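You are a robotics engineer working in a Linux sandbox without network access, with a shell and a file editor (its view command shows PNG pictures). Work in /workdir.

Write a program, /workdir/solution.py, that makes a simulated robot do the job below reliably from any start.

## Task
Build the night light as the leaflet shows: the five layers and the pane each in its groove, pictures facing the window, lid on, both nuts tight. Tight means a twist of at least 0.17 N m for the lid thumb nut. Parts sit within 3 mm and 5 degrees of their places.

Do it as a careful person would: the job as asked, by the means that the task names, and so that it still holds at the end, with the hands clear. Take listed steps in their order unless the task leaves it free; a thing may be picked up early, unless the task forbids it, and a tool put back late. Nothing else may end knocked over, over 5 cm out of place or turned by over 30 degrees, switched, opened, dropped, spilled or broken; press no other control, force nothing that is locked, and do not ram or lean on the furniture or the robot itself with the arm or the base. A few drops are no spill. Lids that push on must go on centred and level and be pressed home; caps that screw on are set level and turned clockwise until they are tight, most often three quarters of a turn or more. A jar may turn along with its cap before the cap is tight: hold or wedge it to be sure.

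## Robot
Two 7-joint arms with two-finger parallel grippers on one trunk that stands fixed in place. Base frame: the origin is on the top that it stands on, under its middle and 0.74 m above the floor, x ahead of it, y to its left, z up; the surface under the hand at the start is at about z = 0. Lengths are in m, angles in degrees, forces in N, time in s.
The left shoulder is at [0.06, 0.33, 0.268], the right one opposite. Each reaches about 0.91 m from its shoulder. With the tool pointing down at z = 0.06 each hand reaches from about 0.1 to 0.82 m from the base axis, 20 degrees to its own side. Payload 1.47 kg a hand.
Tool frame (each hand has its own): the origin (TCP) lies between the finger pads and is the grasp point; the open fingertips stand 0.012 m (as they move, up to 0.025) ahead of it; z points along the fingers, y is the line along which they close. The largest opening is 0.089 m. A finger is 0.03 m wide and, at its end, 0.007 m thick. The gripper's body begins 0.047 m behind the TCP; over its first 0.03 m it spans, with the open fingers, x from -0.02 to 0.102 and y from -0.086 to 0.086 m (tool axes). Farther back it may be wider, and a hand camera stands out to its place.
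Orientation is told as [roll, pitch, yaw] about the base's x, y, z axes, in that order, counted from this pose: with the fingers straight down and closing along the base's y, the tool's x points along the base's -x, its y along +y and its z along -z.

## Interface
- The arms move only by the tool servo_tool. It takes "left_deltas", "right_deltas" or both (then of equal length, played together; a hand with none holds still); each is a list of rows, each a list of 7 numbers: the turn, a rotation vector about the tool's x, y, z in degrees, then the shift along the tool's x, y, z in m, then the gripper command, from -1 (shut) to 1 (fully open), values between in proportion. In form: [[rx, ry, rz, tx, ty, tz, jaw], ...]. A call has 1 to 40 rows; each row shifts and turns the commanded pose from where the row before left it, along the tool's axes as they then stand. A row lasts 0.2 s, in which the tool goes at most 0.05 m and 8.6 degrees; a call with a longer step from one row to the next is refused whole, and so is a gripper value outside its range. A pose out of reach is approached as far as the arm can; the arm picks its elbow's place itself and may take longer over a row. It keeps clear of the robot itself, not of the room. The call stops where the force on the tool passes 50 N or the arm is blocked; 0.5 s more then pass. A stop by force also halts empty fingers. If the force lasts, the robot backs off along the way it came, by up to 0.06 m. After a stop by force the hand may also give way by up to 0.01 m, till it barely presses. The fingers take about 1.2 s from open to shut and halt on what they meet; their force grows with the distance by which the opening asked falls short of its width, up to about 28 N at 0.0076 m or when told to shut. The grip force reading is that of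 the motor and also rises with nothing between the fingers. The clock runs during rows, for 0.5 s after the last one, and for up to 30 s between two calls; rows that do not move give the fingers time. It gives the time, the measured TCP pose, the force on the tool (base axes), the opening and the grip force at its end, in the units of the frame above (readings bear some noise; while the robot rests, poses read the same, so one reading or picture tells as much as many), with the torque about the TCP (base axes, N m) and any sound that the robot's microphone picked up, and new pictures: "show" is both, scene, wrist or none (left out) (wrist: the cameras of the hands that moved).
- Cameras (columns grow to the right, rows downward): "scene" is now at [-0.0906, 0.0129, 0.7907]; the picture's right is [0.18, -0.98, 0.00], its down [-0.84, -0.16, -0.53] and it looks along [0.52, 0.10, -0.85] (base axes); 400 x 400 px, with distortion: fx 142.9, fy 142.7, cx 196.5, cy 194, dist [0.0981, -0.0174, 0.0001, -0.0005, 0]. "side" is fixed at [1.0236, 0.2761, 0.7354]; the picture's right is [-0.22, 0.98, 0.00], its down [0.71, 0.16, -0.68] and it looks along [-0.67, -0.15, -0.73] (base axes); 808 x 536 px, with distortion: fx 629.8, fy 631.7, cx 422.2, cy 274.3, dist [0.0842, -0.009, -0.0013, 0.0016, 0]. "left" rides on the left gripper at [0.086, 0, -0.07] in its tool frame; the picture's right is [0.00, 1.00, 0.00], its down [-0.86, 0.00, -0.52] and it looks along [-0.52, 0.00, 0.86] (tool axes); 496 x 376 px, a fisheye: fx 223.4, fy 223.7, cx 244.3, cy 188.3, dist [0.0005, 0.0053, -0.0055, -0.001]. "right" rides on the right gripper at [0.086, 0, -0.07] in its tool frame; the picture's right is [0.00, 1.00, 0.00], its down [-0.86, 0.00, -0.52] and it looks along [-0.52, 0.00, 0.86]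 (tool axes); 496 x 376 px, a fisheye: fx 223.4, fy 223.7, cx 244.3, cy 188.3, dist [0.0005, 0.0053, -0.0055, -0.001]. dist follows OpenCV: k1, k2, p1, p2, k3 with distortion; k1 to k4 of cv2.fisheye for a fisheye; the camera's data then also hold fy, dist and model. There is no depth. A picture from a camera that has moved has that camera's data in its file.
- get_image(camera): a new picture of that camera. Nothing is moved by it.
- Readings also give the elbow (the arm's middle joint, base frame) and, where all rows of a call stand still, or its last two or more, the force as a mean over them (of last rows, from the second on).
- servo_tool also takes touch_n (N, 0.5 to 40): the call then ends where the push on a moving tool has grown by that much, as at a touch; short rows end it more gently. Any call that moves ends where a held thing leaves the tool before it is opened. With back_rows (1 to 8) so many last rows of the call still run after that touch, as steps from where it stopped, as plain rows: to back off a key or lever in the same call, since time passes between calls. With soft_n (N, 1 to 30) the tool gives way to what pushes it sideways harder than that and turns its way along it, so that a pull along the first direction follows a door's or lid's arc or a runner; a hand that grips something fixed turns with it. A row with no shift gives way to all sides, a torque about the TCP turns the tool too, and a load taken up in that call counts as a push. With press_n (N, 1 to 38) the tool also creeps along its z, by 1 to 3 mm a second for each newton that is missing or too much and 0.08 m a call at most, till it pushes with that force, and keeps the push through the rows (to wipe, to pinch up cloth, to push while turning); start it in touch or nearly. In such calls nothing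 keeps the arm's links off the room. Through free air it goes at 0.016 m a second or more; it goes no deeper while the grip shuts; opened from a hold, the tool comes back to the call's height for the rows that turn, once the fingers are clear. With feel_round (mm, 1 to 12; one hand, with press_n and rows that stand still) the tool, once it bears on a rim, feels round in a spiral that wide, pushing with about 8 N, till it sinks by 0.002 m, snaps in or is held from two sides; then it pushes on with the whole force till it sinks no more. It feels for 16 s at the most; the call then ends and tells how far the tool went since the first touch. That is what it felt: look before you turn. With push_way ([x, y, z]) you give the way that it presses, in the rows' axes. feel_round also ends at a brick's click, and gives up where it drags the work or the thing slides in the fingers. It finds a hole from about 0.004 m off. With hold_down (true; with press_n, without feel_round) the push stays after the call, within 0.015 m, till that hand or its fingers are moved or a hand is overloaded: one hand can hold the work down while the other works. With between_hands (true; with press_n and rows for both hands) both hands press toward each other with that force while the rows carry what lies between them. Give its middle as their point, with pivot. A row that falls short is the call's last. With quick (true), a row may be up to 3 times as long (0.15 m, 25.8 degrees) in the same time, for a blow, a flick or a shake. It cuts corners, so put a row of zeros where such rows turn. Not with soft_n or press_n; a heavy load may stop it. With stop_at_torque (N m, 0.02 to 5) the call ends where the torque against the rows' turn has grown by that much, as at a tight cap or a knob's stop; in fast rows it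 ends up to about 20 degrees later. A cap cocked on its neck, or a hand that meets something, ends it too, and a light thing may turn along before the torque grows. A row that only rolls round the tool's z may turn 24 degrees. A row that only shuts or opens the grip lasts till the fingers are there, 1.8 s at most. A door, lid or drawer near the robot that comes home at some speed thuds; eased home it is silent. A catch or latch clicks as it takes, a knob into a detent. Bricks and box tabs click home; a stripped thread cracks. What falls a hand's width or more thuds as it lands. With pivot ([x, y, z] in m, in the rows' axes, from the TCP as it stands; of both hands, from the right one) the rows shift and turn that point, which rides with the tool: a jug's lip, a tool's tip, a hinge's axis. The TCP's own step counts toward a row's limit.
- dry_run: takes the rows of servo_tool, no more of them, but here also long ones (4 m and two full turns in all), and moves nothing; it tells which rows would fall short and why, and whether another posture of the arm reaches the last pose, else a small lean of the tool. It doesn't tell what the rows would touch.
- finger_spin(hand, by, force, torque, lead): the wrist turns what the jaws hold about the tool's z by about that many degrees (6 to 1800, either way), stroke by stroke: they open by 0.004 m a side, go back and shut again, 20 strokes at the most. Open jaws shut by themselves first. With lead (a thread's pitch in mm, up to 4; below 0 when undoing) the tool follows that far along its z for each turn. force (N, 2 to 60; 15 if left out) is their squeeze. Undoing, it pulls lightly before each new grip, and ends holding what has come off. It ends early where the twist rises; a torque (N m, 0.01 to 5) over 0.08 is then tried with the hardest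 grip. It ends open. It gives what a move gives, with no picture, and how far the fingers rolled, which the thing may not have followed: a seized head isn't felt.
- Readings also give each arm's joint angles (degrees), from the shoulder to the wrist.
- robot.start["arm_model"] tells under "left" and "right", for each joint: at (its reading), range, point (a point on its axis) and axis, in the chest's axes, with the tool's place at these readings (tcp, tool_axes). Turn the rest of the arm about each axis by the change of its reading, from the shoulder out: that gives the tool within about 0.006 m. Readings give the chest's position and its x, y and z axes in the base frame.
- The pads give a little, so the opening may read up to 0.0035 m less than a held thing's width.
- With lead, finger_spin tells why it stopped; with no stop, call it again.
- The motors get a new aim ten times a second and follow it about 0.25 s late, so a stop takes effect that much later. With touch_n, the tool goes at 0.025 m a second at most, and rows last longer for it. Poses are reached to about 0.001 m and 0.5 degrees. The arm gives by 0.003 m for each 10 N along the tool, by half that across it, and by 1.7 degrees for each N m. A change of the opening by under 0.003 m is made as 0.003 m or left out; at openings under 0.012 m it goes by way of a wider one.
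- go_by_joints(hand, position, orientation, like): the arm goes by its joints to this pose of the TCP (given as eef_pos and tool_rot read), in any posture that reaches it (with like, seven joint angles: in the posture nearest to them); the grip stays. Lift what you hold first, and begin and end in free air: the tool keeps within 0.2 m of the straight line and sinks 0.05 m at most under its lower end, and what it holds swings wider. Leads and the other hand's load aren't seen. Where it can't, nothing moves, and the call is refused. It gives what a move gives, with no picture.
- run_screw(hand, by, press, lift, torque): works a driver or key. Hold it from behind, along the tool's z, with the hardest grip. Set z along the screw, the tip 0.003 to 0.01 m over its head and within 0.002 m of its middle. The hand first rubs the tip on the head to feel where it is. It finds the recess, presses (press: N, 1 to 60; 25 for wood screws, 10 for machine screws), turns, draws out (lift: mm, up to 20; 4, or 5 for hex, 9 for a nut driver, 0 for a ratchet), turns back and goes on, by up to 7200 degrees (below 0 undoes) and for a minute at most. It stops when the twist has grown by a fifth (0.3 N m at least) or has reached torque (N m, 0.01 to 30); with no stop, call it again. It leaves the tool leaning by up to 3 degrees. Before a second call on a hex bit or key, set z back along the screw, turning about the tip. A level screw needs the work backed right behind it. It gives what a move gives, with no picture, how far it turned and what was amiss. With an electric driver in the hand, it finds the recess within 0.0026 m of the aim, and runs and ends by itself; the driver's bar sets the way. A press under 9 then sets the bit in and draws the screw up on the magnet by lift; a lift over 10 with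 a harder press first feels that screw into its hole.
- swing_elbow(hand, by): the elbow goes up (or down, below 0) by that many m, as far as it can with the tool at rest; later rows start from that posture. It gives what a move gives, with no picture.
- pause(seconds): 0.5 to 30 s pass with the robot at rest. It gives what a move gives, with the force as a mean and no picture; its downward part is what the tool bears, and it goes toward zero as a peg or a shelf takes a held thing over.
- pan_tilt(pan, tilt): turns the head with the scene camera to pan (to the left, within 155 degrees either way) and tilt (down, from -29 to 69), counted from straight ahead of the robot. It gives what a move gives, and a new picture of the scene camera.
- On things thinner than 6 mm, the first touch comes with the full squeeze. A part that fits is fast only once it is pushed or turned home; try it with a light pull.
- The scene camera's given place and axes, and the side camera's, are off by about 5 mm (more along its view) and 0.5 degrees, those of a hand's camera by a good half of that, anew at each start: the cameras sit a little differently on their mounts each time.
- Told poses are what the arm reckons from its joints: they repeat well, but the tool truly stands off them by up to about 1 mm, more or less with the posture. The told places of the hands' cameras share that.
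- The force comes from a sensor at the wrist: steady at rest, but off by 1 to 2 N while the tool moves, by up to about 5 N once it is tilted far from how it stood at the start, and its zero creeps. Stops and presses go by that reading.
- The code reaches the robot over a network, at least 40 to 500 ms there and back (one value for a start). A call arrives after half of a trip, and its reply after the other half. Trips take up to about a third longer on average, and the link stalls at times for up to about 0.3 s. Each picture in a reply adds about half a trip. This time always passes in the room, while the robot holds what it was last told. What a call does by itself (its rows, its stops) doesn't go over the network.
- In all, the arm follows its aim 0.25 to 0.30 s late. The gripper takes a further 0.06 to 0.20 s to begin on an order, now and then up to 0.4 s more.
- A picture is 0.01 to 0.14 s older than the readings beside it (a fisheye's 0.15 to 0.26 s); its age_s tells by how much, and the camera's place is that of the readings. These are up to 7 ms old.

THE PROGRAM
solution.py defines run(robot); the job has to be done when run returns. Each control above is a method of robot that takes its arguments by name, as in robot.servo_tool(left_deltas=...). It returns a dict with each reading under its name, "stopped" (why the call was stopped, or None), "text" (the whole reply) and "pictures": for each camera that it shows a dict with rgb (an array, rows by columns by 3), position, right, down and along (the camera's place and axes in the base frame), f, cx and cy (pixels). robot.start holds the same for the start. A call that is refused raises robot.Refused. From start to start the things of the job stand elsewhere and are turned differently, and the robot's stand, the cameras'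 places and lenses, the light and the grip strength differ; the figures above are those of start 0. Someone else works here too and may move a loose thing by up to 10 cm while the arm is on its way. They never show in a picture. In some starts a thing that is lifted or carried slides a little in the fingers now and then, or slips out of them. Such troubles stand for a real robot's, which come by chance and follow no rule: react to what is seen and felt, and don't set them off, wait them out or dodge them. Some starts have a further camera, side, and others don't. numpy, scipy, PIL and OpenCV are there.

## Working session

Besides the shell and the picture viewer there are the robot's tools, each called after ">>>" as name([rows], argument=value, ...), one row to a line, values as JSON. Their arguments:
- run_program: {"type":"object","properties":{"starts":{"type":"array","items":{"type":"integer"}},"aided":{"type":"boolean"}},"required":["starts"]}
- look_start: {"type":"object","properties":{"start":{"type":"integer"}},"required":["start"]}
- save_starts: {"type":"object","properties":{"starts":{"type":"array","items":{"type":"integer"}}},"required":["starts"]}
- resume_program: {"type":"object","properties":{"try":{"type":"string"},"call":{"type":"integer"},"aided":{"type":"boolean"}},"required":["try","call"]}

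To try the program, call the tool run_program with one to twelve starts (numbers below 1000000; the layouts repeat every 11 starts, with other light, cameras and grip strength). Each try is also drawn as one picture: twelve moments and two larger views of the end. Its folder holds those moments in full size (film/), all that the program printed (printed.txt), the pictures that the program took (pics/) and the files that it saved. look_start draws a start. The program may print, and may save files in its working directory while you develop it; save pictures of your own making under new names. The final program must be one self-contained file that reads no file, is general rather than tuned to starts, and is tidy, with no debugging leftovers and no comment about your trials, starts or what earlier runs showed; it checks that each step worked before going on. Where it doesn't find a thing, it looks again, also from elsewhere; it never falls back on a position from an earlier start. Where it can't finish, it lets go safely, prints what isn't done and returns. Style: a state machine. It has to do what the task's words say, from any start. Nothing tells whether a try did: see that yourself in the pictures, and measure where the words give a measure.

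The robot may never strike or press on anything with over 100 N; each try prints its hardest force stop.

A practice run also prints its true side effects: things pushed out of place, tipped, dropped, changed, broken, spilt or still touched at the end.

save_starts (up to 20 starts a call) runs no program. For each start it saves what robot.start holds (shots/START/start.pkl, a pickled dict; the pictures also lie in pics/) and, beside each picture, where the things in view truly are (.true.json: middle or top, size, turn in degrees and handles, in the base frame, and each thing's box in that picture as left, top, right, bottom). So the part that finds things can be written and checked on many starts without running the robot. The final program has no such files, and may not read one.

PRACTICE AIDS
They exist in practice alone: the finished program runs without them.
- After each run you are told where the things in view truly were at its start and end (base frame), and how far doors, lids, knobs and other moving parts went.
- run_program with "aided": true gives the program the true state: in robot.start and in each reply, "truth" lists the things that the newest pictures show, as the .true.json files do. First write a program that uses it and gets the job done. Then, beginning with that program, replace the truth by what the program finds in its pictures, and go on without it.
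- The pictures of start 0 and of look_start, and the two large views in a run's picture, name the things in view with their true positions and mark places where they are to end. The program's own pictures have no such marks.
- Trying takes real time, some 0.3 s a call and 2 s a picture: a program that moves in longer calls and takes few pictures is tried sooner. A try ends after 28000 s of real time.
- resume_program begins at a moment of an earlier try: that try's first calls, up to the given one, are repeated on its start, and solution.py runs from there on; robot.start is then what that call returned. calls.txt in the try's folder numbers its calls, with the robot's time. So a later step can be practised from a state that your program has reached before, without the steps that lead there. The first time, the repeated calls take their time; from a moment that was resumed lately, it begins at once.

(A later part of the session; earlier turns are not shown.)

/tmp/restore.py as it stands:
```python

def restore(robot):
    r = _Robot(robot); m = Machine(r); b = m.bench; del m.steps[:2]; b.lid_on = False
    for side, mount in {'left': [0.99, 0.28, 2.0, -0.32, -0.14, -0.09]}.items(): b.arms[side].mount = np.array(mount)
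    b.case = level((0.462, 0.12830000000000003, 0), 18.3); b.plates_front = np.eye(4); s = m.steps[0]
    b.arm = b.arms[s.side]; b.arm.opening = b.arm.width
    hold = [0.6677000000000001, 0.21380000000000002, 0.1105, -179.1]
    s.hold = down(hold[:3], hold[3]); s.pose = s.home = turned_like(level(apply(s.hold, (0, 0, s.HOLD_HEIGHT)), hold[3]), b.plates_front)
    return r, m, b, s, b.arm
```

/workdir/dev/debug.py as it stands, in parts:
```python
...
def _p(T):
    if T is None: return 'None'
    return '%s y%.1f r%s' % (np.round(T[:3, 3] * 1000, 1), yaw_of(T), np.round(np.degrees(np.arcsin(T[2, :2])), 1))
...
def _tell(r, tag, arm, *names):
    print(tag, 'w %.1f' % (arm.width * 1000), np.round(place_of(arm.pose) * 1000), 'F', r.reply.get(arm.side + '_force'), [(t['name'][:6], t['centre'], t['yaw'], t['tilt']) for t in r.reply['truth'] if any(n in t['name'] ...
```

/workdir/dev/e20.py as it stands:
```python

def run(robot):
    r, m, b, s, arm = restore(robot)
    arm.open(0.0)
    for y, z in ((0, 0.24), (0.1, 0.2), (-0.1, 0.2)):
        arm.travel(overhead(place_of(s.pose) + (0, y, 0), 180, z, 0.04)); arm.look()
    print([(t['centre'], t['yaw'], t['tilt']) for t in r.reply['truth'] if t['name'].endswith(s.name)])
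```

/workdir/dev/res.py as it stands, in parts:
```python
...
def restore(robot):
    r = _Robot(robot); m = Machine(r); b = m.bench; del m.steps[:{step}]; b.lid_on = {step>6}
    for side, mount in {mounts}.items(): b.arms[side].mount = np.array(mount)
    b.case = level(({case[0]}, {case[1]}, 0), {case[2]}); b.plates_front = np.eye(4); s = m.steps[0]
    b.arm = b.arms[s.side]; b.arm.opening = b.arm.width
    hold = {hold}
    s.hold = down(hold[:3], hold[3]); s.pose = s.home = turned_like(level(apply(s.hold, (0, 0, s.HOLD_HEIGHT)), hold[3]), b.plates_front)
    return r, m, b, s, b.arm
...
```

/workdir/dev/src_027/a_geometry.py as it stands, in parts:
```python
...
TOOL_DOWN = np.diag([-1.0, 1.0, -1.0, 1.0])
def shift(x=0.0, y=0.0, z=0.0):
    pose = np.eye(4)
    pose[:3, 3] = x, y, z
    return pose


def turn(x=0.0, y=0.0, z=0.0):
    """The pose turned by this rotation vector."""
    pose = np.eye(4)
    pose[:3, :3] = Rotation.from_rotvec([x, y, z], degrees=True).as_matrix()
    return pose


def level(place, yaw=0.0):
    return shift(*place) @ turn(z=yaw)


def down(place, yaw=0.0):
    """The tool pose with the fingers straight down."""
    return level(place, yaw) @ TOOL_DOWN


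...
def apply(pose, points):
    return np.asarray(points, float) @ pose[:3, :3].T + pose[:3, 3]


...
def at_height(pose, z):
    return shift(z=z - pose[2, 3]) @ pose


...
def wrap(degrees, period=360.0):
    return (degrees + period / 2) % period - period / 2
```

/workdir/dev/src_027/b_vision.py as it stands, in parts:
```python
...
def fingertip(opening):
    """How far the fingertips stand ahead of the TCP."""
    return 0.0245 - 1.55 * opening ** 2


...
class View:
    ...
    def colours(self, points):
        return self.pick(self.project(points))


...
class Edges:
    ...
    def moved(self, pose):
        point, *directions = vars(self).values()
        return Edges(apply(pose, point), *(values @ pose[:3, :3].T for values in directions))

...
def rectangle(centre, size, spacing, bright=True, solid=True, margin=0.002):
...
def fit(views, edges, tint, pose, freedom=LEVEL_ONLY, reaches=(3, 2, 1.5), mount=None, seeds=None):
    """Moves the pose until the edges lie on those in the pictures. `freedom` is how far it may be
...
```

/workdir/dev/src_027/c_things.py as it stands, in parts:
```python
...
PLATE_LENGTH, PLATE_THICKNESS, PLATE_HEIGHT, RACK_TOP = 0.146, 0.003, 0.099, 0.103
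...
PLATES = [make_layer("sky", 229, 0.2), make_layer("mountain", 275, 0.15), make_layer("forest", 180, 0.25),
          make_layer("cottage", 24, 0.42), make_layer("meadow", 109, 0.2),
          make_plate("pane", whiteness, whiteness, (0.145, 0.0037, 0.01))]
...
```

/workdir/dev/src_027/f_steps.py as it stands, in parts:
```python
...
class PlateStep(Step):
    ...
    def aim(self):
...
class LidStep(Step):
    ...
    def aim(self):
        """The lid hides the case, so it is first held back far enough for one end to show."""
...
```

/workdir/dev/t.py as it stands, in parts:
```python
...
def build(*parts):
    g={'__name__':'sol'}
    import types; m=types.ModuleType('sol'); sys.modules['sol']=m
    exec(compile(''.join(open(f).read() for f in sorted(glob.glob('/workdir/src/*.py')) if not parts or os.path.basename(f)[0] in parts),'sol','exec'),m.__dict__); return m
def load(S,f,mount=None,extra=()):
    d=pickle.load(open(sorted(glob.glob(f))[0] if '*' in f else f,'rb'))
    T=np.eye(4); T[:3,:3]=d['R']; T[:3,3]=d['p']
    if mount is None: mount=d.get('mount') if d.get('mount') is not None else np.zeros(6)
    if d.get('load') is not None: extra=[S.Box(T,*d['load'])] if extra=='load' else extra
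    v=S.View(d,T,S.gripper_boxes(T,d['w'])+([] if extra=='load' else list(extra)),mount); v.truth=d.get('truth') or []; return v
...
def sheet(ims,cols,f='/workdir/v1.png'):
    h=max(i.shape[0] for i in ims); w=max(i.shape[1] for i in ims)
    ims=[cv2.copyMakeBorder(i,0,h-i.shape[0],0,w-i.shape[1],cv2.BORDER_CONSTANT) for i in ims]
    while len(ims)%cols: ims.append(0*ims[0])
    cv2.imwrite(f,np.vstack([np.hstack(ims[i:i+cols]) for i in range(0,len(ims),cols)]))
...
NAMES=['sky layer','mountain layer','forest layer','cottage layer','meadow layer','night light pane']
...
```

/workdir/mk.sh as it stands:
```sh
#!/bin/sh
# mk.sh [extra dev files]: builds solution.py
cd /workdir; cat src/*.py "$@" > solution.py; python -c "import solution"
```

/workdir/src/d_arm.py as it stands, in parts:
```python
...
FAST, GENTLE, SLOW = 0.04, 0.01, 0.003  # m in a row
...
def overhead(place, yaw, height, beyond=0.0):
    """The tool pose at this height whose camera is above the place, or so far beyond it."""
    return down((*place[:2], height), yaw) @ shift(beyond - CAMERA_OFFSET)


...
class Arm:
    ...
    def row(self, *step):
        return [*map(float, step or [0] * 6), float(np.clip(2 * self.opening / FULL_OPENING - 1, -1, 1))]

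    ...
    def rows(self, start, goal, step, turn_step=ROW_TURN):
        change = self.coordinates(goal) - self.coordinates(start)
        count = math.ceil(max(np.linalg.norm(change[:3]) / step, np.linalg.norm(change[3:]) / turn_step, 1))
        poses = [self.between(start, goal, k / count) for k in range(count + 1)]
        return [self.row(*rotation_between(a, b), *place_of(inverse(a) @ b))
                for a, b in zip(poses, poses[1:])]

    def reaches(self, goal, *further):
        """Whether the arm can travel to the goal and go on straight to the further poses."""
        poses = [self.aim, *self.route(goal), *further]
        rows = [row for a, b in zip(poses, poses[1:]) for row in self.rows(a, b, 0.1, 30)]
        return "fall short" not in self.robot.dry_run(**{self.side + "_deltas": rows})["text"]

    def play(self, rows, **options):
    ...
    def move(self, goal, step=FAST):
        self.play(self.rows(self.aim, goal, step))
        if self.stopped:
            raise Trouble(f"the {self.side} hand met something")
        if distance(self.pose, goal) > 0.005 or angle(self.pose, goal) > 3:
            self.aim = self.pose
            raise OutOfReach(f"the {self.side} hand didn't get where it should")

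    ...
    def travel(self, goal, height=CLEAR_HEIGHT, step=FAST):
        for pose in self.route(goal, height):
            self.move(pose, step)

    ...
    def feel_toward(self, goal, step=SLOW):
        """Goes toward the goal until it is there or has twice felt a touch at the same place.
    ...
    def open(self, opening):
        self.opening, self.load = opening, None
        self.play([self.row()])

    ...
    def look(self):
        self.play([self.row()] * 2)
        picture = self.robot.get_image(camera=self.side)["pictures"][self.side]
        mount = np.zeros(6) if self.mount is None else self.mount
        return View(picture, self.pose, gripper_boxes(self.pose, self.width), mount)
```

```bash
cd /workdir; cat > dev/e22.py <<'E'

def run(robot):
    r, m, b, s, arm = restore(robot)
    T = lambda tag: _tell(r, tag, arm, 'pane')
    def where():
        t = [t for t in r.reply['truth'] if 'pane' in t['name']][0]; return t['centre'], wrap(t['yaw'], 180)
    def drag(c, yaw, c2, yaw2, force=3):
        arm.open(0.07); z = 0.019 + fingertip(0.07)
        arm.travel(down((*c[:2], z + 0.015), yaw)); arm.feel_toward(down((*c[:2], z - 0.004), yaw)); T('touch')
        arm.play([arm.row()] * 3 + arm.rows(arm.aim, down((*c2[:2], arm.aim[2, 3]), yaw2), 0.005, 4), press_n=force); arm.aim = arm.pose; T('dragged')
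        arm.move(shift(z=0.03) @ arm.aim); T('up')
    arm.travel(overhead((0.66, 0.14), 180, 0.2)); arm.look(); print([(t['name'], t['size']) for t in r.reply['truth'] if 'rack' in t['name']])
    c, y = where(); drag(c, 270 + y, (0.66, 0.12), 180 + y)
    c, y = where(); drag(c, 180 + y, (0.66, 0.12), 270 + y, 2)
    c, y = where(); drag(np.add(c, (0, -0.03, 0)), 270 + y, (0.66, 0.17), 270)
    c, y = where()
    foot = level((c[0], c[1], 0.016), y) @ shift(y=-PLATE_HEIGHT / 2)
    arm.open(0.03)
    def tool(phi, back=0.0, depth=0.0098):
        edge = apply(foot @ turn(x=phi), (0, PLATE_HEIGHT, 0))
        R = level(edge, y) @ turn(x=-(90 - max(55, phi))) @ turn(z=180) @ TOOL_DOWN
        return R @ shift(0, 0.015, depth - fingertip(0.03) - back)
    print(_p(tool(0)), arm.reaches(shift(0, 0.012, 0.05) @ tool(0), tool(0)))
    arm.travel(shift(0, 0.012, 0.04) @ tool(0)); print(arm.feel_toward(shift(0, 0.012, 0) @ tool(0))); T('beside'); arm.look()
    print(arm.feel_toward(tool(0))); T('under')
    for phi in range(10, 91, 10):
        arm.move(tool(phi), 0.005); T('phi %d' % phi)
    arm.look(); arm.open(0.0); T('shut')
    arm.move(shift(z=0.03) @ arm.aim, GENTLE); T('lifted')
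E
python dev/res.py 029_start104 199 dev/e22.py
```

```text
5 {'left': [3.51, -1.03, 6.25, -0.52, -0.06, -0.0]} (0.4497, 0.1451, 13.0) [0.6703, 0.09459999999999999, 0.10990000000000001, 179.8]
```

>>> resume_program(try="029_start104", call=199, aided=true)

```text
start 104: the program ran to its end; ended at 346 s after 49 calls; force stops 0; side effects: none; picture: runs/036_start104/film.png
truly, at the start (base frame, m): night light case middle [0.449, 0.146, 0.066], turned -167.0 degrees; sky layer middle [0.67, 0.134, 0.054], turned -180.0 degrees; mountain layer middle [0.67, 0.02, 0.054], turned -180.0 degrees; forest layer middle [0.67, 0.21, 0.054], turned -180.0 degrees; cottage layer middle [0.67, 0.058, 0.054], turned -180.0 degrees; meadow layer middle [0.67, 0.172, 0.054], turned -180.0 degrees; night light pane middle [0.67, 0.096, 0.054], turned -180.0 degrees; lamp lid middle [0.18, 0.068, 0.03], turned 171.0 degrees; lid thumb nut middle [0.236, 0.17, 0.013], turned 81.0 degrees; lid thumb nut middle [0.157, 0.182, 0.013], turned 81.0 degrees; night light leaflet middle [0.495, -0.162, 0.133], turned 171.0 degrees; lamp lid board middle [0.187, 0.112, 0.008], turned 171.0 degrees; layer rack middle [0.67, 0.115, 0.008], turned -180.0 degrees
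truly, at the end (base frame, m): night light case middle [0.449, 0.146, 0.066], turned -167.0 degrees; sky layer middle [0.458, 0.11, 0.062], turned -167.0 degrees; mountain layer middle [0.454, 0.124, 0.062], turned -167.0 degrees; forest layer middle [0.451, 0.139, 0.062], turned -167.0 degrees; cottage layer middle [0.448, 0.154, 0.062], turned -167.0 degrees; meadow layer middle [0.444, 0.168, 0.062], turned -167.0 degrees; night light pane middle [0.664, 0.185, 0.018], turned -180.0 degrees; lamp lid middle [0.18, 0.068, 0.03], turned 171.0 degrees; lid thumb nut middle [0.236, 0.17, 0.013], turned 81.0 degrees; lid thumb nut middle [0.157, 0.182, 0.013], turned 81.0 degrees; layer rack middle [0.67, 0.115, 0.008], turned 180.0 degrees; night light leaflet middle [0.495, -0.162, 0.133], turned 171.0 degrees; yellow t-shirt middle [0.846, -0.152, 0.023], its own corners (two of the hem, then the upper outer ends) [[0.935, -0.133, 0.002], [0.865, -0.074, 0.015], [0.791, -0.065, 0.011], [0.881, -0.254, 0.001]], the middle of its top edge [0.739, -0.12, 0.014], 24% lying open
[('layer rack', [0.17, 0.23, 0.016])]
touch w 70.4 [658. 140.  38.] F [-0.3, -0.5, 1.5] [('night ', [0.658, 0.14, 0.018], 179.0, 90)]
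dragged w 70.8 [660. 120.  38.] F [0.7, -0.6, 2.9] [('night ', [0.658, 0.136, 0.018], 173.0, 90)]
up w 70.4 [659. 120.  67.] F [0.1, -0.6, 1.0] [('night ', [0.658, 0.136, 0.018], 173.0, 90)]
touch w 70.8 [659. 136.  38.] F [-0.1, -0.6, 1.8] [('night ', [0.659, 0.135, 0.018], 173.0, 90)]
dragged w 70.4 [659. 120.  38.] F [-0.2, -0.8, 1.9] [('night ', [0.658, 0.13, 0.018], 179.0, 90)]
up w 70.4 [659. 121.  68.] F [0.0, -0.3, 1.1] [('night ', [0.658, 0.13, 0.018], 179.0, 90)]
touch w 70.0 [659. 100.  38.] F [-0.1, -0.8, 1.8] [('night ', [0.663, 0.13, 0.018], 179.0, 90)]
dragged w 70.0 [659. 170.  38.] F [0.7, -0.9, 1.8] [('night ', [0.664, 0.192, 0.018], 180.0, 90)]
up w 70.0 [658. 170.  68.] F [0.2, -0.6, 0.9] [('night ', [0.664, 0.192, 0.018], 180.0, 90)]
[664.  236.8  35.5] y180.0 r[ 0. 35.] True
True
beside w 30.0 [664. 248.  36.] F [1.5, -0.8, 1.4] [('night ', [0.664, 0.192, 0.018], 180.0, 90)]
True
under w 30.0 [664. 236.  36.] F [1.8, -0.9, 1.4] [('night ', [0.664, 0.192, 0.018], 180.0, 90)]
phi 10 w 30.0 [664. 235.  53.] F [1.3, -0.7, 1.0] [('night ', [0.664, 0.185, 0.018], -180.0, 90)]
phi 20 w 30.0 [665. 230.  70.] F [1.7, -0.8, 1.0] [('night ', [0.664, 0.185, 0.018], -180.0, 90)]
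phi 30 w 30.0 [664. 223.  85.] F [1.7, -1.0, 1.3] [('night ', [0.664, 0.185, 0.018], -180.0, 90)]
phi 40 w 30.0 [664. 213. 100.] F [1.5, -1.0, 1.5] [('night ', [0.664, 0.185, 0.018], -180.0, 90)]
phi 50 w 30.0 [665. 201. 112.] F [1.5, -0.9, 1.2] [('night ', [0.664, 0.185, 0.018], -180.0, 90)]
phi 60 w 30.0 [664. 185. 121.] F [1.3, -0.7, 1.2] [('night ', [0.664, 0.185, 0.018], -180.0, 90)]
phi 70 w 30.0 [665. 166. 127.] F [1.0, -0.9, 1.4] [('night ', [0.664, 0.185, 0.018], -180.0, 90)]
phi 80 w 30.0 [665. 148. 130.] F [0.7, -0.7, 1.4] [('night ', [0.664, 0.185, 0.018], -180.0, 90)]
phi 90 w 30.0 [664. 128. 129.] F [0.1, -0.9, 0.9] [('night ', [0.664, 0.185, 0.018], -180.0, 90)]
shut w 0.0 [664. 127. 129.] F [0.4, -0.7, 1.2] [('night ', [0.664, 0.185, 0.018], -180.0, 90)]
lifted w 0.0 [665. 127. 159.] F [0.3, -0.5, 0.8] [('night ', [0.664, 0.185, 0.018], -180.0, 90)]
```

```bash
cd /workdir; ls runs/036_start104/film runs/036_start104; cat runs/036_start104/calls.txt | cut -c1-80 | sed -n '225,240p'
```

```text
runs/036_start104:
calls.txt
film
film.png
log.txt
pics
printed.txt
solution.py
v001.pkl
v002.pkl
v003.pkl

runs/036_start104/film:
00_269s.png
01_269s.png
02_287s.png
03_287s.png
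04_302s.png
05_302s.png
06_319s.png
07_319s.png
08_337s.png
09_337s.png
10_346s.png
11_346s.png
225 315.0 s servo_tool
226 315.8 s servo_tool
227 317.4 s servo_tool
228 317.7 s dry_run
229 319.0 s servo_tool
230 322.2 s servo_tool
231 323.4 s servo_tool
232 326.8 s servo_tool
233 327.9 s servo_tool
234 328.0 s get_image
235 329.6 s servo_tool
236 331.1 s servo_tool
237 332.5 s servo_tool
238 333.9 s servo_tool
239 335.3 s servo_tool
240 336.7 s servo_tool
```

```bash
cd /workdir; python - <<'E'
import cv2,pickle,numpy as np
a=cv2.imread('runs/036_start104/film/08_337s.png'); b=cv2.imread('runs/036_start104/film/09_337s.png'); print(a.shape,b.shape)
c=pickle.load(open('runs/036_start104/v002.pkl','rb'))['rgb'][...,::-1]
H=500
ims=[cv2.resize(i,(int(i.shape[1]*H/i.shape[0]),H)) for i in (a,b,np.ascontiguousarray(c))]
cv2.imwrite('v1.png',np.hstack(ims))
E
```

```text
(400, 640, 3) (400, 640, 3)
```

View /workdir/v1.png

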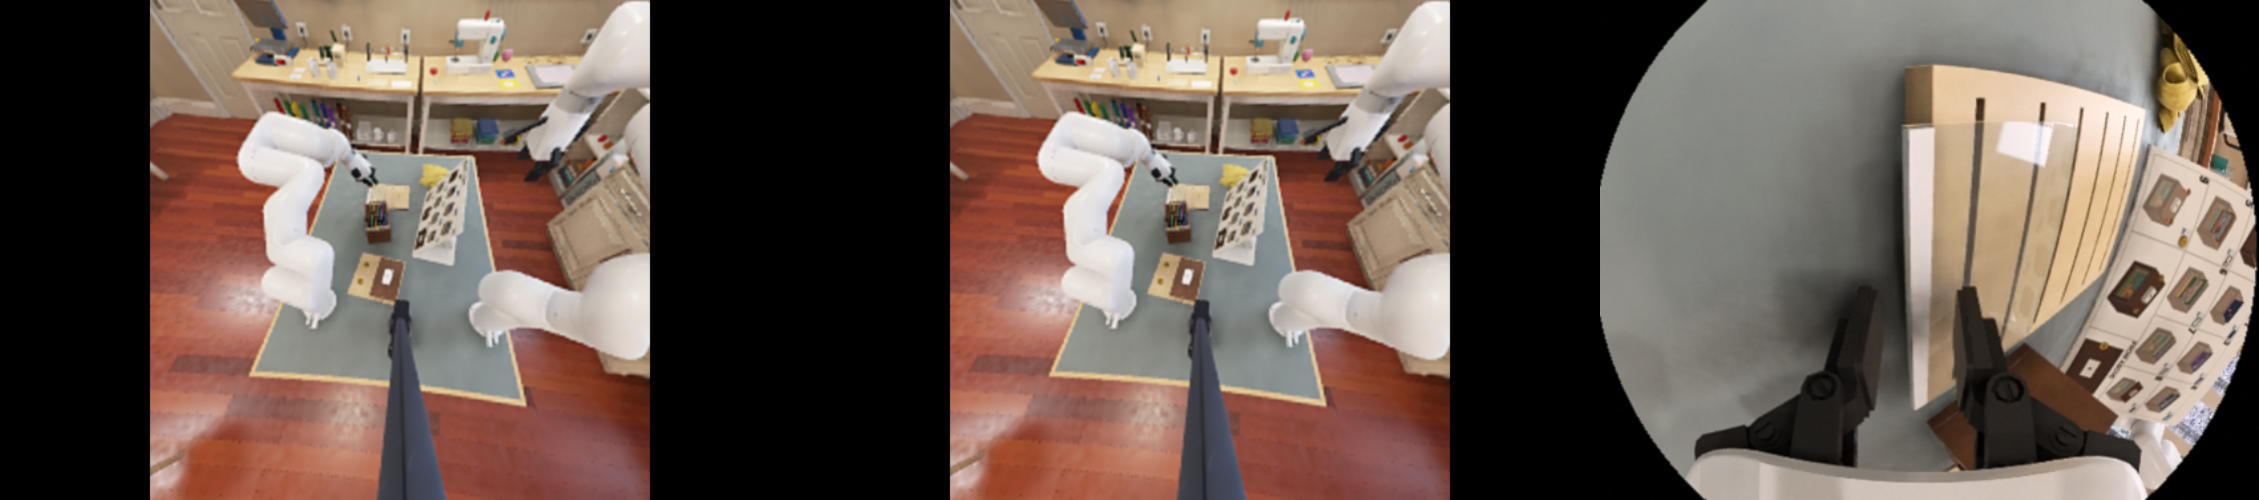

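```bash
cd /workdir; cat > dev/e22.py <<'E'

def run(robot):
    r, m, b, s, arm = restore(robot)
    T = lambda tag: _tell(r, tag, arm, 'pane')
    def where():
        t = [t for t in r.reply['truth'] if 'pane' in t['name']][0]; return t['centre'], wrap(t['yaw'], 180)
    def drag(c, yaw, c2, yaw2, force=4):
        arm.open(0.0); z = 0.019 + fingertip(0.0)
        arm.travel(down((*c[:2], z + 0.015), yaw)); arm.feel_toward(down((*c[:2], z - 0.004), yaw))
        arm.play([arm.row()] * 3 + arm.rows(arm.aim, down((*c2[:2], arm.aim[2, 3]), yaw2), 0.005, 4), press_n=force); arm.aim = arm.pose
        arm.move(shift(z=0.03) @ arm.aim); T('dragged')
    arm.travel(overhead((0.66, 0.14), 180, 0.2)); arm.look()
    for e, pinch in ((45, 0), (37, 0), (50, 1), (42, 1)):
        c, y = where(); drag(np.add(c, (0, -0.03, 0)), 180, (0.66, 0.175), 180)
        c, y = where(); print('=====', e, pinch)
        foot = level((c[0], c[1], 0.016), y) @ shift(y=-PLATE_HEIGHT / 2)
        arm.open(0.022)
        depth = (0.016 - 0.0015 - 0.007 * math.cos(math.radians(e))) / math.sin(math.radians(e))
        def tool(phi):
            edge = apply(foot @ turn(x=phi), (0, PLATE_HEIGHT, 0))
            R = level(edge, y) @ turn(x=-(90 - max(e, phi))) @ turn(z=180) @ TOOL_DOWN
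            return R @ shift(0, 0.011, depth - fingertip(0.022))
        arm.travel(shift(0, 0.016, 0.04) @ tool(0)); print(arm.feel_toward(shift(0, 0.016, 0) @ tool(0)), _p(tool(0))); T('beside')
        arm.feel_toward(at_height(tool(0), arm.height)); T('under')
        if pinch: arm.open(0.0); T('pinched')
        for phi in (3, 6, 10, 20, 30, 40):
            arm.move(tool(phi), 0.003); T('phi %d' % phi)
        for phi in (30, 20, 10, 3): 
            if phi == 20: arm.open(0.022)
            arm.move(tool(phi), 0.005)
        arm.move(shift(y=0.03) @ arm.aim, GENTLE); arm.move(shift(z=0.1) @ arm.aim)
E
python dev/res.py 029_start104 199 dev/e22.py
```

```text
5 {'left': [3.51, -1.03, 6.25, -0.52, -0.06, -0.0]} (0.4497, 0.1451, 13.0) [0.6703, 0.09459999999999999, 0.10990000000000001, 179.8]
```

>>> resume_program(try="029_start104", call=199, aided=true)

```text
start 104: the program ran to its end; ended at 450 s after 117 calls; force stops 0; side effects: none; picture: runs/037_start104/film.png
truly, at the start (base frame, m): night light case middle [0.449, 0.146, 0.066], turned -167.0 degrees; sky layer middle [0.67, 0.134, 0.054], turned -180.0 degrees; mountain layer middle [0.67, 0.02, 0.054], turned -180.0 degrees; forest layer middle [0.67, 0.21, 0.054], turned -180.0 degrees; cottage layer middle [0.67, 0.058, 0.054], turned -180.0 degrees; meadow layer middle [0.67, 0.172, 0.054], turned -180.0 degrees; night light pane middle [0.67, 0.096, 0.054], turned -180.0 degrees; lamp lid middle [0.18, 0.068, 0.03], turned 171.0 degrees; lid thumb nut middle [0.236, 0.17, 0.013], turned 81.0 degrees; lid thumb nut middle [0.157, 0.182, 0.013], turned 81.0 degrees; night light leaflet middle [0.495, -0.162, 0.133], turned 171.0 degrees; lamp lid board middle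 [0.187, 0.112, 0.008], turned 171.0 degrees; layer rack middle [0.67, 0.115, 0.008], turned -180.0 degrees
truly, at the end (base frame, m): night light case middle [0.449, 0.146, 0.066], turned -167.0 degrees; sky layer middle [0.458, 0.11, 0.062], turned -167.0 degrees; mountain layer middle [0.454, 0.124, 0.062], turned -167.0 degrees; forest layer middle [0.451, 0.139, 0.062], turned -167.0 degrees; cottage layer middle [0.448, 0.154, 0.062], turned -167.0 degrees; meadow layer middle [0.444, 0.168, 0.062], turned -167.0 degrees; night light pane middle [0.661, 0.187, 0.018], turned -178.0 degrees; lamp lid middle [0.18, 0.068, 0.03], turned 171.0 degrees; lid thumb nut middle [0.236, 0.17, 0.013], turned 81.0 degrees; lid thumb nut middle [0.157, 0.182, 0.013], turned 81.0 degrees; layer rack middle [0.67, 0.115, 0.008], turned -180.0 degrees; night light leaflet middle [0.495, -0.162, 0.133], turned 171.0 degrees
0, -0.6, 0.7] [('night ', [0.663, 0.197, 0.02], -176.0, 87)]
phi 10 w 22.0 [659. 249.  46.] F [2.2, -0.7, 0.7] [('night ', [0.663, 0.196, 0.023], -176.0, 84)]
phi 20 w 22.0 [659. 245.  63.] F [2.5, -0.8, 0.9] [('night ', [0.663, 0.192, 0.031], -176.0, 74)]
phi 30 w 22.0 [659. 237.  79.] F [2.6, -0.6, 0.9] [('night ', [0.664, 0.185, 0.038], -176.0, 65)]
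phi 40 w 22.0 [660. 227.  92.] F [2.2, -0.8, 0.7] [('night ', [0.665, 0.178, 0.044], -176.0, 57)]
dragged w 0.0 [659. 175.  73.] F [0.2, -0.9, 1.0] [('night ', [0.662, 0.203, 0.018], -176.0, 90)]
===== 50 1
True [658.7 250.8  31.3] y-176.0 r[ 0. 40.]
beside w 22.0 [659. 267.  31.] F [2.1, -0.8, 1.7] [('night ', [0.662, 0.203, 0.018], -176.0, 90)]
under w 22.0 [659. 251.  31.] F [3.0, 0.0, 2.9] [('night ', [0.662, 0.197, 0.018], -176.0, 90)]
pinched w 14.9 [659. 249.  33.] F [1.7, -0.6, 5.5] [('night ', [0.662, 0.198, 0.018], -176.0, 90)]
phi 3 w 13.6 [659. 250.  38.] F [1.9, -0.7, 4.4] [('night ', [0.662, 0.197, 0.02], -176.0, 87)]
phi 6 w 12.4 [659. 250.  42.] F [2.2, -0.8, 4.2] [('night ', [0.662, 0.197, 0.023], -176.0, 84)]
phi 10 w 11.2 [658. 249.  49.] F [1.8, -0.5, 4.0] [('night ', [0.662, 0.196, 0.026], -176.0, 80)]
phi 20 w 8.4 [659. 245.  65.] F [1.8, 0.2, 3.3] [('night ', [0.662, 0.193, 0.035], -176.0, 69)]
phi 30 w 6.0 [660. 237.  81.] F [1.8, -1.3, 3.0] [('night ', [0.663, 0.188, 0.043], -176.0, 59)]
phi 40 w 4.0 [660. 227.  95.] F [1.8, -0.9, 3.4] [('night ', [0.663, 0.183, 0.05], -176.0, 48)]
dragged w 0.0 [659. 176.  71.] F [0.7, -0.7, 1.0] [('night ', [0.66, 0.205, 0.018], -176.0, 90)]
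===== 42 1
True [656.5 254.3  30.8] y-176.0 r[ 0. 48.]
beside w 21.6 [656. 271.  31.] F [2.2, 0.1, 3.6] [('night ', [0.66, 0.205, 0.018], -176.0, 90)]
under w 21.6 [656. 266.  31.] F [2.1, -1.0, 2.3] [('night ', [0.66, 0.205, 0.018], -176.0, 90)]
pinched w 7.2 [657. 266.  33.] F [1.8, -0.8, 5.4] [('night ', [0.661, 0.205, 0.018], -176.0, 90)]
phi 3 w 6.8 [656. 254.  36.] F [2.7, -0.1, 2.6] [('night ', [0.661, 0.194, 0.019], -176.0, 88)]
phi 6 w 6.0 [657. 254.  41.] F [2.4, -1.1, 2.3] [('night ', [0.661, 0.193, 0.022], -176.0, 85)]
phi 10 w 5.6 [657. 253.  48.] F [2.7, -1.5, 2.0] [('night ', [0.661, 0.192, 0.025], -176.0, 81)]
phi 20 w 4.4 [656. 248.  64.] F [2.9, -0.8, 1.8] [('night ', [0.66, 0.189, 0.034], -176.0, 71)]
phi 30 w 3.6 [657. 240.  80.] F [2.8, -0.6, 1.4] [('night ', [0.661, 0.185, 0.042], -176.0, 61)]
phi 40 w 3.2 [658. 230.  94.] F [2.4, -0.9, 0.7] [('night ', [0.661, 0.179, 0.049], -176.0, 50)]
```

```bash
cd /workdir; head -18 runs/037_start104/printed.txt | cut -c1-120; grep stop runs/037_start104/log.txt | cut -c1-130
```

```text
dragged w 0.0 [659. 176.  73.] F [0.1, -0.8, 0.8] [('night ', [0.661, 0.203, 0.018], -180.0, 90)]
===== 45 0
True [661. 252.  31.] y180.0 r[ 0. 45.]
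beside w 21.6 [661. 269.  31.] F [1.4, -0.8, 2.3] [('night ', [0.661, 0.203, 0.018], -180.0, 90)]
under w 21.6 [662. 267.  31.] F [1.8, -1.1, 1.7] [('night ', [0.661, 0.203, 0.018], -180.0, 90)]
phi 3 w 22.0 [660. 252.  35.] F [2.0, -0.5, 1.1] [('night ', [0.661, 0.202, 0.018], -180.0, 90)]
phi 6 w 22.0 [660. 251.  40.] F [1.7, -0.5, 0.9] [('night ', [0.661, 0.2, 0.02], -180.0, 87)]
phi 10 w 22.0 [660. 251.  47.] F [1.9, -0.6, 1.0] [('night ', [0.661, 0.199, 0.023], 180.0, 84)]
phi 20 w 22.0 [660. 246.  64.] F [2.3, -1.0, 0.6] [('night ', [0.66, 0.194, 0.03], 180.0, 75)]
phi 30 w 22.0 [660. 239.  79.] F [2.0, -0.6, 0.9] [('night ', [0.66, 0.187, 0.037], 180.0, 66)]
phi 40 w 22.0 [660. 229.  93.] F [1.9, -0.5, 1.2] [('night ', [0.66, 0.177, 0.039], 180.0, 64)]
dragged w 0.0 [660. 176.  73.] F [0.3, -0.9, 1.0] [('night ', [0.662, 0.201, 0.018], -176.0, 90)]
===== 37 0
True [658.5 250.9  30.2] y-176.0 r[ 0. 53.]
beside w 21.6 [659. 267.  31.] F [1.7, -1.0, 3.6] [('night ', [0.662, 0.201, 0.018], -176.0, 90)]
under w 21.6 [659. 267.  30.] F [1.8, -1.7, 3.8] [('night ', [0.662, 0.201, 0.018], -176.0, 90)]
phi 3 w 22.0 [658. 251.  34.] F [2.5, -0.6, 0.9] [('night ', [0.662, 0.199, 0.018], -176.0, 90)]
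phi 6 w 22.0 [658. 250.  39.] F [2.0, -0.6, 0.7] [('night ', [0.663, 0.197, 0.02], -176.0, 87)]
 277.5 #7     stop [0.6564, 0.1102, 0.0443] [0.1, -0.2, 179.8] F [0.1, -0.3, 1.5] [0.13, 0.01, 0.02] w 0.0 J7 5.2 stopped in row 7
 278.6 #8     stop [0.6571, 0.1098, 0.0444] [0.1, -0.2, 179.8] F [0.2, -0.6, 1.4] [0.12, 0.02, 0.02] w 0.0 J7 5.2 stopped in row 2
 294.4 #16     stop [0.6615, 0.2676, 0.0308] [44.9, 0.1, 179.9] F [1.6, -1.3, 2.2] [0.21, 0.21, -0.18] w 0.0216 J7 -43.9 stopped i
 295.6 #17     stop [0.6615, 0.2671, 0.0308] [44.9, 0.1, 179.9] F [1.8, -1.1, 1.7] [0.22, 0.21, -0.18] w 0.0216 J7 -43.9 stopped i
 322.9 #35     stop [0.655, 0.1605, 0.0441] [-0.1, -0.1, 180.0] F [0.6, -0.1, 1.6] [0.09, 0.12, 0.01] w 0.0 J7 1.8 stopped in row 
 324.0 #36     stop [0.6554, 0.1601, 0.0441] [-0.1, -0.1, 180.0] F [0.4, -0.1, 1.9] [0.09, 0.08, 0.02] w 0.0 J7 1.9 stopped in row
 338.6 #44     stop [0.659, 0.2662, 0.0307] [53.3, 0.2, -176.0] F [2.3, -1.8, 3.0] [0.2, 0.26, -0.29] w 0.0216 J7 -47.0 stopped in
 340.0 #45     stop [0.6587, 0.2668, 0.0305] [53.0, 0.3, -175.7] F [1.8, -1.7, 3.8] [0.27, 0.23, -0.27] w 0.0216 J7 -47.0 stopped 
 366.9 #63     stop [0.6647, 0.1575, 0.0443] [0.0, -0.2, 179.9] F [0.2, -0.8, 1.8] [0.14, 0.11, 0.02] w 0.0 J7 2.5 stopped in row 
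 368.1 #64     stop [0.6644, 0.157, 0.0443] [0.0, -0.2, 179.9] F [0.6, -0.6, 1.5] [0.1, 0.06, 0.01] w 0.0 J7 2.5 stopped in row 2 
 380.3 #71     stop [0.6578, 0.2677, 0.0311] [39.7, 0.0, -175.9] F [2.1, -0.9, 2.4] [0.22, 0.29, -0.2] w 0.022 J7 -39.6 stopped in
 411.8 #92     stop [0.6627, 0.1569, 0.0441] [0.1, 0.2, -180.0] F [0.7, -0.6, 1.8] [0.12, 0.13, 0.01] w 0.0 J7 4.3 stopped in row 
 412.9 #93     stop [0.6624, 0.1568, 0.0442] [0.1, 0.2, 180.0] F [0.6, -0.7, 1.1] [0.11, 0.11, 0.02] w 0.0 J7 4.3 stopped in row 2
 425.8 #100     stop [0.6564, 0.2718, 0.0313] [47.6, -0.2, -176.1] F [2.7, -1.1, 2.1] [0.27, 0.26, -0.24] w 0.022 J7 -43.4 stopped
 428.1 #102     stop [0.6561, 0.2652, 0.0309] [48.1, -0.2, -176.1] F [2.5, -1.3, 2.2] [0.22, 0.28, -0.27] w 0.0216 J7 -43.5 stoppe
 429.1 #103     stop [0.6562, 0.266, 0.031] [48.1, -0.2, -176.0] F [2.1, -1.0, 2.3] [0.25, 0.31, -0.27] w 0.0216 J7 -43.5 stopped 
```

```bash
cd /workdir; for x in "029_start108 243" ; do python dev/res.py $x dev/e20.py; done; cd dev; cat > u3.py <<'E'
from t import *
S=build('a','b','c')
ims=[]
for r,k,P in [('030_start118',3,S.level((0.665,-0.051,0.01),3)@S.turn(x=99)),('032_start102',2,S.level((0.669,0.197,0.06),1)@S.turn(x=30)),('033_start103',1,S.level((0.675,0.162,0.018),-1)@S.turn(x=90)),('031_start104',2,S.level((0.657,0.14,0.018),-1)@S.turn(x=-90))]:
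    v=load(S,'/workdir/runs/%s/v%03d.pkl'%(r,k))
    xs,zs=np.meshgrid(np.arange(-0.08,0.08,0.0005),np.arange(0.06,-0.06,-0.0005))
    im=np.clip(v.colours(S.apply(P,np.dstack([xs,0*xs,zs]))),0,255).astype(np.uint8)[...,::-1].copy()
    for z in range(21,221,20): cv2.line(im,(0,z),(10,z),(0,0,255))
    ims.append(im)
sheet(ims,4)
E
python u3.py
```

```text
4 {'left': [2.84, 0.73, 3.55, 0.07, -0.03, -0.27]} (0.45039999999999997, 0.11090000000000001, -24.9) [0.6688, 0.1718, 0.1098, 179.8]
```

>>> resume_program(try="029_start108", call=243, aided=true)

```text
start 108: the program ran to its end; ended at 317 s after 10 calls; force stops 0; side effects: none; picture: runs/038_start108/film.png
truly, at the start (base frame, m): night light case middle [0.451, 0.111, 0.066], turned 155.0 degrees; sky layer middle [0.67, 0.134, 0.054], turned -180.0 degrees; mountain layer middle [0.67, 0.02, 0.054], turned -180.0 degrees; forest layer middle [0.67, 0.21, 0.054], turned -180.0 degrees; cottage layer middle [0.67, 0.058, 0.054], turned -180.0 degrees; meadow layer middle [0.67, 0.172, 0.054], turned -180.0 degrees; night light pane middle [0.67, 0.096, 0.054], turned -180.0 degrees; lamp lid middle [0.183, 0.108, 0.03], turned 173.0 degrees; lid thumb nut middle [0.237, 0.212, 0.013], turned 83.0 degrees; lid thumb nut middle [0.158, 0.222, 0.013], turned 83.0 degrees; night light leaflet middle [0.307, -0.126, 0.133], turned 178.0 degrees; lamp lid board middle [0.189, 0.152, 0.008], turned 173.0 degrees
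truly, at the end (base frame, m): night light case middle [0.451, 0.111, 0.066], turned 155.0 degrees; sky layer middle [0.436, 0.078, 0.062], turned 155.0 degrees; mountain layer middle [0.442, 0.09, 0.062], turned 155.0 degrees; forest layer middle [0.448, 0.105, 0.062], turned 155.0 degrees; cottage layer middle [0.454, 0.118, 0.062], turned 155.0 degrees; meadow layer middle [0.671, 0.134, 0.045], turned 180.0 degrees; night light pane middle [0.67, 0.093, 0.054], turned 180.0 degrees; lamp lid middle [0.183, 0.108, 0.03], turned 173.0 degrees; lid thumb nut middle [0.237, 0.212, 0.013], turned 83.0 degrees; lid thumb nut middle [0.158, 0.222, 0.013], turned 83.0 degrees; layer rack middle [0.67, 0.115, 0.008], turned 180.0 degrees; yellow t-shirt middle [0.846, -0.152, 0.023], its own corners (two of the hem, then the upper outer ends) [[0.935, -0.133, 0.002], [0.865, -0.074, 0.015], [0.791, -0.065, 0.011], [0.881, -0.254, 0.001]], the middle of its top edge [0.739, -0.12, 0.014], 24% lying open; night light leaflet middle [0.307, -0.126, 0.133], turned 178.0 degrees
[([0.671, 0.134, 0.045], 180.0, 53)]
```

View /workdir/v1.png

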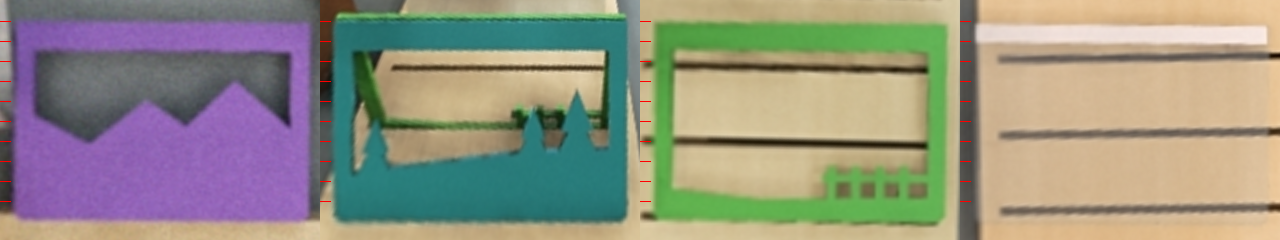

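```bash
cd /workdir/dev; cp -r ../src src_038; cat > u4.py <<'E'
from t import *
import itertools
S=build('a','b','c'); globals().update({k:v for k,v in vars(S).items() if k[0]!='_'})
def block(size, spacing):
    """The silhouette of a box that hangs from the origin."""
    edges = []
    for face in (turn(), turn(x=90), turn(x=180), turn(x=-90), turn(y=90), turn(y=-90)):
        x, y, z = np.abs(size @ face[:3, :3])
        edges.append(rectangle((0, 0, z / 2), (x, y), spacing).moved(shift(z=-size[2] / 2) @ face))
    return sum(edges[1:], edges[0])
def contrast(views, edges, tint, pose, shifts, gap):
    """for each shift"""
    edges = edges.moved(pose); total = 0
    for view in views:
        inside, outside = (tint(view.colours(shifts[:, None] + edges.point + k * gap * edges.rise)) for k in (1, -1))
        total += np.tanh((inside - outside) / 15).mean(axis=1)
    return total / len(views)
def sheet_edges(depth, spacing, bar):
    e = rectangle((0, 0, 0), (PLATE_LENGTH, depth), spacing, margin=0.005).moved(shift(z=-depth / 2) @ turn(x=90))
    if bar: e = e + e[e.rise[:, 2] > 0.5][1:-1].moved(shift(z=depth - 0.014))
    return e
RESTS = [(0, 0.004)] + [(lean, 0.016) for lean in range(0, 90, 6)] + [(90, 0.0175), (99, 0.017), (106, 0.029), (90, 0.0015)]
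def fallen(views, thing, slot, expected):
    pane = thing.name == 'pane'; depth = 0.008 if pane else PLATE_HEIGHT
    flat = sheet_edges(depth, 0.014, not pane); solid = block(np.array((PLATE_LENGTH, 0.003, depth)), 0.008)
    if not pane:
        bar = block(np.array((0.12, 0.003, 0.014)), 0.008); solid = solid + bar[bar.point[:, 2] < -0.0135]
    shifts = np.array([(x, y, 0) for x in np.arange(-0.02, 0.021, 0.005) for y in np.arange(-0.13, 0.131, 0.004)]) @ slot[:3, :3].T
    C = []
    for (lean, foot), side, yaw in itertools.product(RESTS, (1, -1), range(-8, 9, 4)):
        if pane and lean not in (0, 90): continue
        pose = at_height(slot, foot) @ turn(z=yaw) @ turn(x=side * lean) @ shift(z=PLATE_HEIGHT)
        s = contrast(views, flat, thing.coarse, pose, shifts, 0.003); C.append((s.max(), shift(*shifts[s.argmax()]) @ pose, lean * side, foot))
    C.sort(key=lambda c: -c[0]); R = []
    for s, pose, lean, foot in C[:10]:
        p, sup = fit(views, solid, thing.fine, pose, (1e3, 1e3, 1e3, 0 if pane else 1e3, 1e3, 1e3), (5, 3, 2, 1.5))
        s2 = contrast(views, flat, thing.coarse, p, np.zeros((1, 3)), 0.002)[0]
        c = apply(p, (0, 0, -PLATE_HEIGHT / 2)); R.append((s2 - np.linalg.norm(c - expected), p, s, lean, foot, sup, s2, c))
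    R.sort(key=lambda c: -c[0])
    for r in R[:4]: print('   %.2f coarse %.2f lean %d %.3f sup %.2f s2 %.2f' % (r[0], *r[2:7]), r[7] * 1000, 'tilt %.1f yaw %.1f' % (np.degrees(np.arccos(r[1][2, 2])), np.degrees(np.arctan2(r[1][1, 0], r[1][0, 0]))))
for r,k,slot in [('030_start118',1,(0.661,0.017,4)),('031_start104',5,(0.67,0.096,0)),('032_start102',2,(0.668,0.214,1)),('033_start103',4,(0.67,0.172,0)),('038_start108',4,(0.67,0.172,0))]:
    V=[load(S,'/workdir/runs/%s/v%03d.pkl'%(r,i)) for i in (1,2,3)]; t=time.time()
    print(r,[(t['centre'],t['yaw'],t['tilt']) for t in V[0].truth if t['name']==NAMES[k]])
    fallen(V,PLATES[k],level((*slot[:2],0.103),slot[2]),np.array((*slot[:2],0.05))); print('  t %.1f'%(time.time()-t))
E
python u4.py
```

```text
030_start118 [([0.665, -0.051, 0.01], -177.0, 99)]
   0.86 coarse 0.65 lean 99 0.017 sup 0.91 s2 0.94 [666.32 -50.59  11.2 ] tilt 99.7 yaw 3.5
   0.86 coarse 0.69 lean 106 0.029 sup 0.90 s2 0.94 [666.33 -50.59  11.2 ] tilt 99.7 yaw 3.5
   0.86 coarse 0.57 lean 90 0.018 sup 0.91 s2 0.94 [666.33 -50.59  11.21] tilt 99.7 yaw 3.5
   0.86 coarse 0.62 lean 90 0.002 sup 0.92 s2 0.94 [666.33 -50.59  11.2 ] tilt 99.7 yaw 3.5
  t 4.5
031_start104 [([0.657, 0.14, 0.018], 179.0, 90)]
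   0.95 coarse 0.98 lean -90 0.018 sup 0.76 s2 1.00 [656.69 137.76  19.32] tilt 90.0 yaw -1.7
   0.95 coarse 0.92 lean -90 0.018 sup 0.76 s2 1.00 [656.69 137.77  19.35] tilt 90.0 yaw -1.7
   0.95 coarse 0.54 lean -90 0.018 sup 0.76 s2 1.00 [656.69 137.76  19.27] tilt 89.9 yaw -1.7
   0.51 coarse 0.36 lean -90 0.018 sup 0.63 s2 0.56 [693.54 136.71  19.98] tilt 90.0 yaw -1.5
  t 0.8
032_start102 [([0.669, 0.197, 0.06], -179.0, 30)]
   0.85 coarse 0.43 lean 36 0.016 sup 0.82 s2 0.87 [668.99 196.96  60.15] tilt 30.0 yaw 1.0
   0.85 coarse 0.42 lean 24 0.016 sup 0.82 s2 0.87 [669.   196.96  60.15] tilt 30.0 yaw 1.0
   0.85 coarse 0.45 lean 24 0.016 sup 0.82 s2 0.87 [668.99 196.96  60.15] tilt 30.0 yaw 1.0
   0.85 coarse 0.42 lean 24 0.016 sup 0.82 s2 0.87 [669.   196.96  60.15] tilt 30.0 yaw 1.0
  t 4.0
033_start103 [([0.675, 0.162, 0.018], 179.0, 90)]
   0.96 coarse 0.97 lean 90 0.018 sup 0.67 s2 0.99 [674.71 162.83  17.62] tilt 89.5 yaw -0.5
   0.96 coarse 0.65 lean 99 0.017 sup 0.70 s2 0.99 [674.71 162.82  17.62] tilt 89.6 yaw -0.5
   0.96 coarse 0.87 lean 84 0.016 sup 0.67 s2 0.99 [674.71 162.83  17.62] tilt 89.5 yaw -0.5
   0.96 coarse 0.70 lean 90 0.018 sup 0.68 s2 0.99 [674.7  162.82  17.62] tilt 89.6 yaw -0.5
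  t 4.0
038_start108 [([0.671, 0.134, 0.045], 180.0, 53)]
   0.85 coarse 0.49 lean 60 0.016 sup 0.75 s2 0.89 [670.1  133.92  45.51] tilt 53.1 yaw -0.2
   0.85 coarse 0.47 lean 60 0.016 sup 0.75 s2 0.89 [670.11 133.92  45.51] tilt 53.1 yaw -0.2
   0.85 coarse 0.92 lean 54 0.016 sup 0.75 s2 0.89 [670.11 133.92  45.51] tilt 53.1 yaw -0.2
   0.85 coarse 0.61 lean 60 0.016 sup 0.75 s2 0.89 [670.11 133.92  45.51] tilt 53.1 yaw -0.2
  t 3.9
```

```bash
cd /workdir; sed -n '/#36[0-9] /p' runs/027_start49/log.txt | cut -c1-140 | tail -8; cat > dev/e23.py <<'E'

def run(robot):
    r, m, b, s, arm = restore(robot)
    arm.open(0.05); p = np.array((0.183, 0.091, 0.018))
    for d in ((0, 0), (0.07, 0), (-0.035, 0.06), (-0.035, -0.06)):
        arm.travel(overhead(p + (*d, 0), 0, 0.09), 0.09); arm.look()
    print([(t['centre'], t['yaw'], t['tilt']) for t in r.reply['truth'] if 'nut' in t['name']])
    arm.travel(down((0.22, 0.1, 0.18), 0))
    for spot in ((0.236, 0.171), (0.183, 0.091), (0.16, 0.2), (0.2, 0.0)):
        out = []
        for yaw in range(0, -360, -30):
            ok = [arm.reaches(down((*spot, 0.02), yaw) @ turn(y=pitch) @ shift(z=-0.02)) for pitch in (-70, -55, 20, 35)]
            out.append('%d:%s' % (yaw, ''.join('01'[k] for k in ok)))
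        print(spot, *out)
    print(_p(down((0, 0, 0), 0) @ turn(y=-70) @ shift(0.086, 0, -0.07)))
E
python dev/res.py 027_start49 368 dev/e23.py
```

```text
 580.2 #365     grip [ 0.24  0.   13.12] [0. 0. 0.]
 581.8 #366       TRUTH nut (0.236, 0.171, 0.053) 0
 584.0 #367     stop [0.2363, 0.1708, 0.1508] [0.1, -0.2, 0.0] F [-0.2, -0.2, -0.1] [0.03, -0.03, -0.01] w 0.0 J7 -96.9 heard: thud | stoppe
 584.0 #367       TRUTH nut (0.183, 0.091, 0.018) 87
 584.0 #367 TROUBLE it slipped out of the fingers -> FIND
 584.0 #367 second nut FIND
 585.6 #368       TRUTH nut (0.183, 0.09, 0.018) 90
 585.6 #368     jaws 0.05 0.0504 T -0.02
8 {'left': [3.0, 3.14, 1.51, -0.44, -0.15, -0.18], 'right': [0.99, -3.22, 2.54, -0.23, 0.4, 0.17]} (0.44980000000000003, 0.1467, 11.8) [0.237, 0.1708, 0.032, 0.0]
```

>>> resume_program(try="027_start49", call=368, aided=true)

```text
start 49: the program ran to its end; ended at 608 s after 207 calls; force stops 0; side effects: none; picture: runs/039_start49/film.png
truly, at the start (base frame, m): night light case middle [0.449, 0.146, 0.066], turned -167.0 degrees; sky layer middle [0.67, 0.134, 0.054], turned -180.0 degrees; mountain layer middle [0.67, 0.02, 0.054], turned -180.0 degrees; forest layer middle [0.67, 0.21, 0.054], turned -180.0 degrees; cottage layer middle [0.67, 0.058, 0.054], turned -180.0 degrees; meadow layer middle [0.67, 0.172, 0.054], turned -180.0 degrees; night light pane middle [0.67, 0.096, 0.054], turned -180.0 degrees; lamp lid middle [0.18, 0.068, 0.03], turned 171.0 degrees; lid thumb nut middle [0.236, 0.17, 0.013], turned 81.0 degrees; lid thumb nut middle [0.157, 0.182, 0.013], turned 81.0 degrees; night light leaflet middle [0.495, -0.162, 0.133], turned 171.0 degrees; lamp lid board middle [0.187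, 0.112, 0.008], turned 171.0 degrees; layer rack middle [0.67, 0.115, 0.008], turned -180.0 degrees
truly, at the end (base frame, m): night light case middle [0.45, 0.146, 0.066], turned -168.0 degrees; sky layer middle [0.458, 0.11, 0.062], turned -168.0 degrees; mountain layer middle [0.455, 0.124, 0.062], turned -168.0 degrees; forest layer middle [0.452, 0.139, 0.062], turned -168.0 degrees; cottage layer middle [0.449, 0.153, 0.062], turned -168.0 degrees; meadow layer middle [0.445, 0.169, 0.062], turned -168.0 degrees; night light pane middle [0.442, 0.183, 0.062], turned -168.0 degrees; lamp lid middle [0.45, 0.147, 0.126], turned 12.0 degrees; lid thumb nut middle [0.183, 0.09, 0.018], turned 145.0 degrees; lid thumb nut middle [0.529, 0.163, 0.127], turned -101.0 degrees; lamp lid board middle [0.187, 0.112, 0.008], turned 171.0 degrees; night light leaflet middle [0.495, -0.162, 0.133], turned 171.0 degrees
[([0.183, 0.09, 0.018], 145.0, 90), ([0.529, 0.163, 0.127], -101.0, 0)]
(0.236, 0.171) 0:1111 -30:0011 -60:0011 -90:0011 -120:0011 -150:0011 -180:0111 -210:1110 -240:1110 -270:1111 -300:0111 -330:0111
(0.183, 0.091) 0:0011 -30:1111 -60:0011 -90:0111 -120:0111 -150:1111 -180:1111 -210:1111 -240:1111 -270:1111 -300:1111 -330:0011
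(0.16, 0.2) 0:0011 -30:0011 -60:0011 -90:0011 -120:0011 -150:0111 -180:1110 -210:1100 -240:1100 -270:1100 -300:0011 -330:0111
(0.2, 0.0) 0:0011 -30:1111 -60:1111 -90:1111 -120:1111 -150:1111 -180:1111 -210:1111 -240:1111 -270:1111 -300:0011 -330:1111
[-95.2   0.  -56.9] y-0.0 r[-70.   0.]
```

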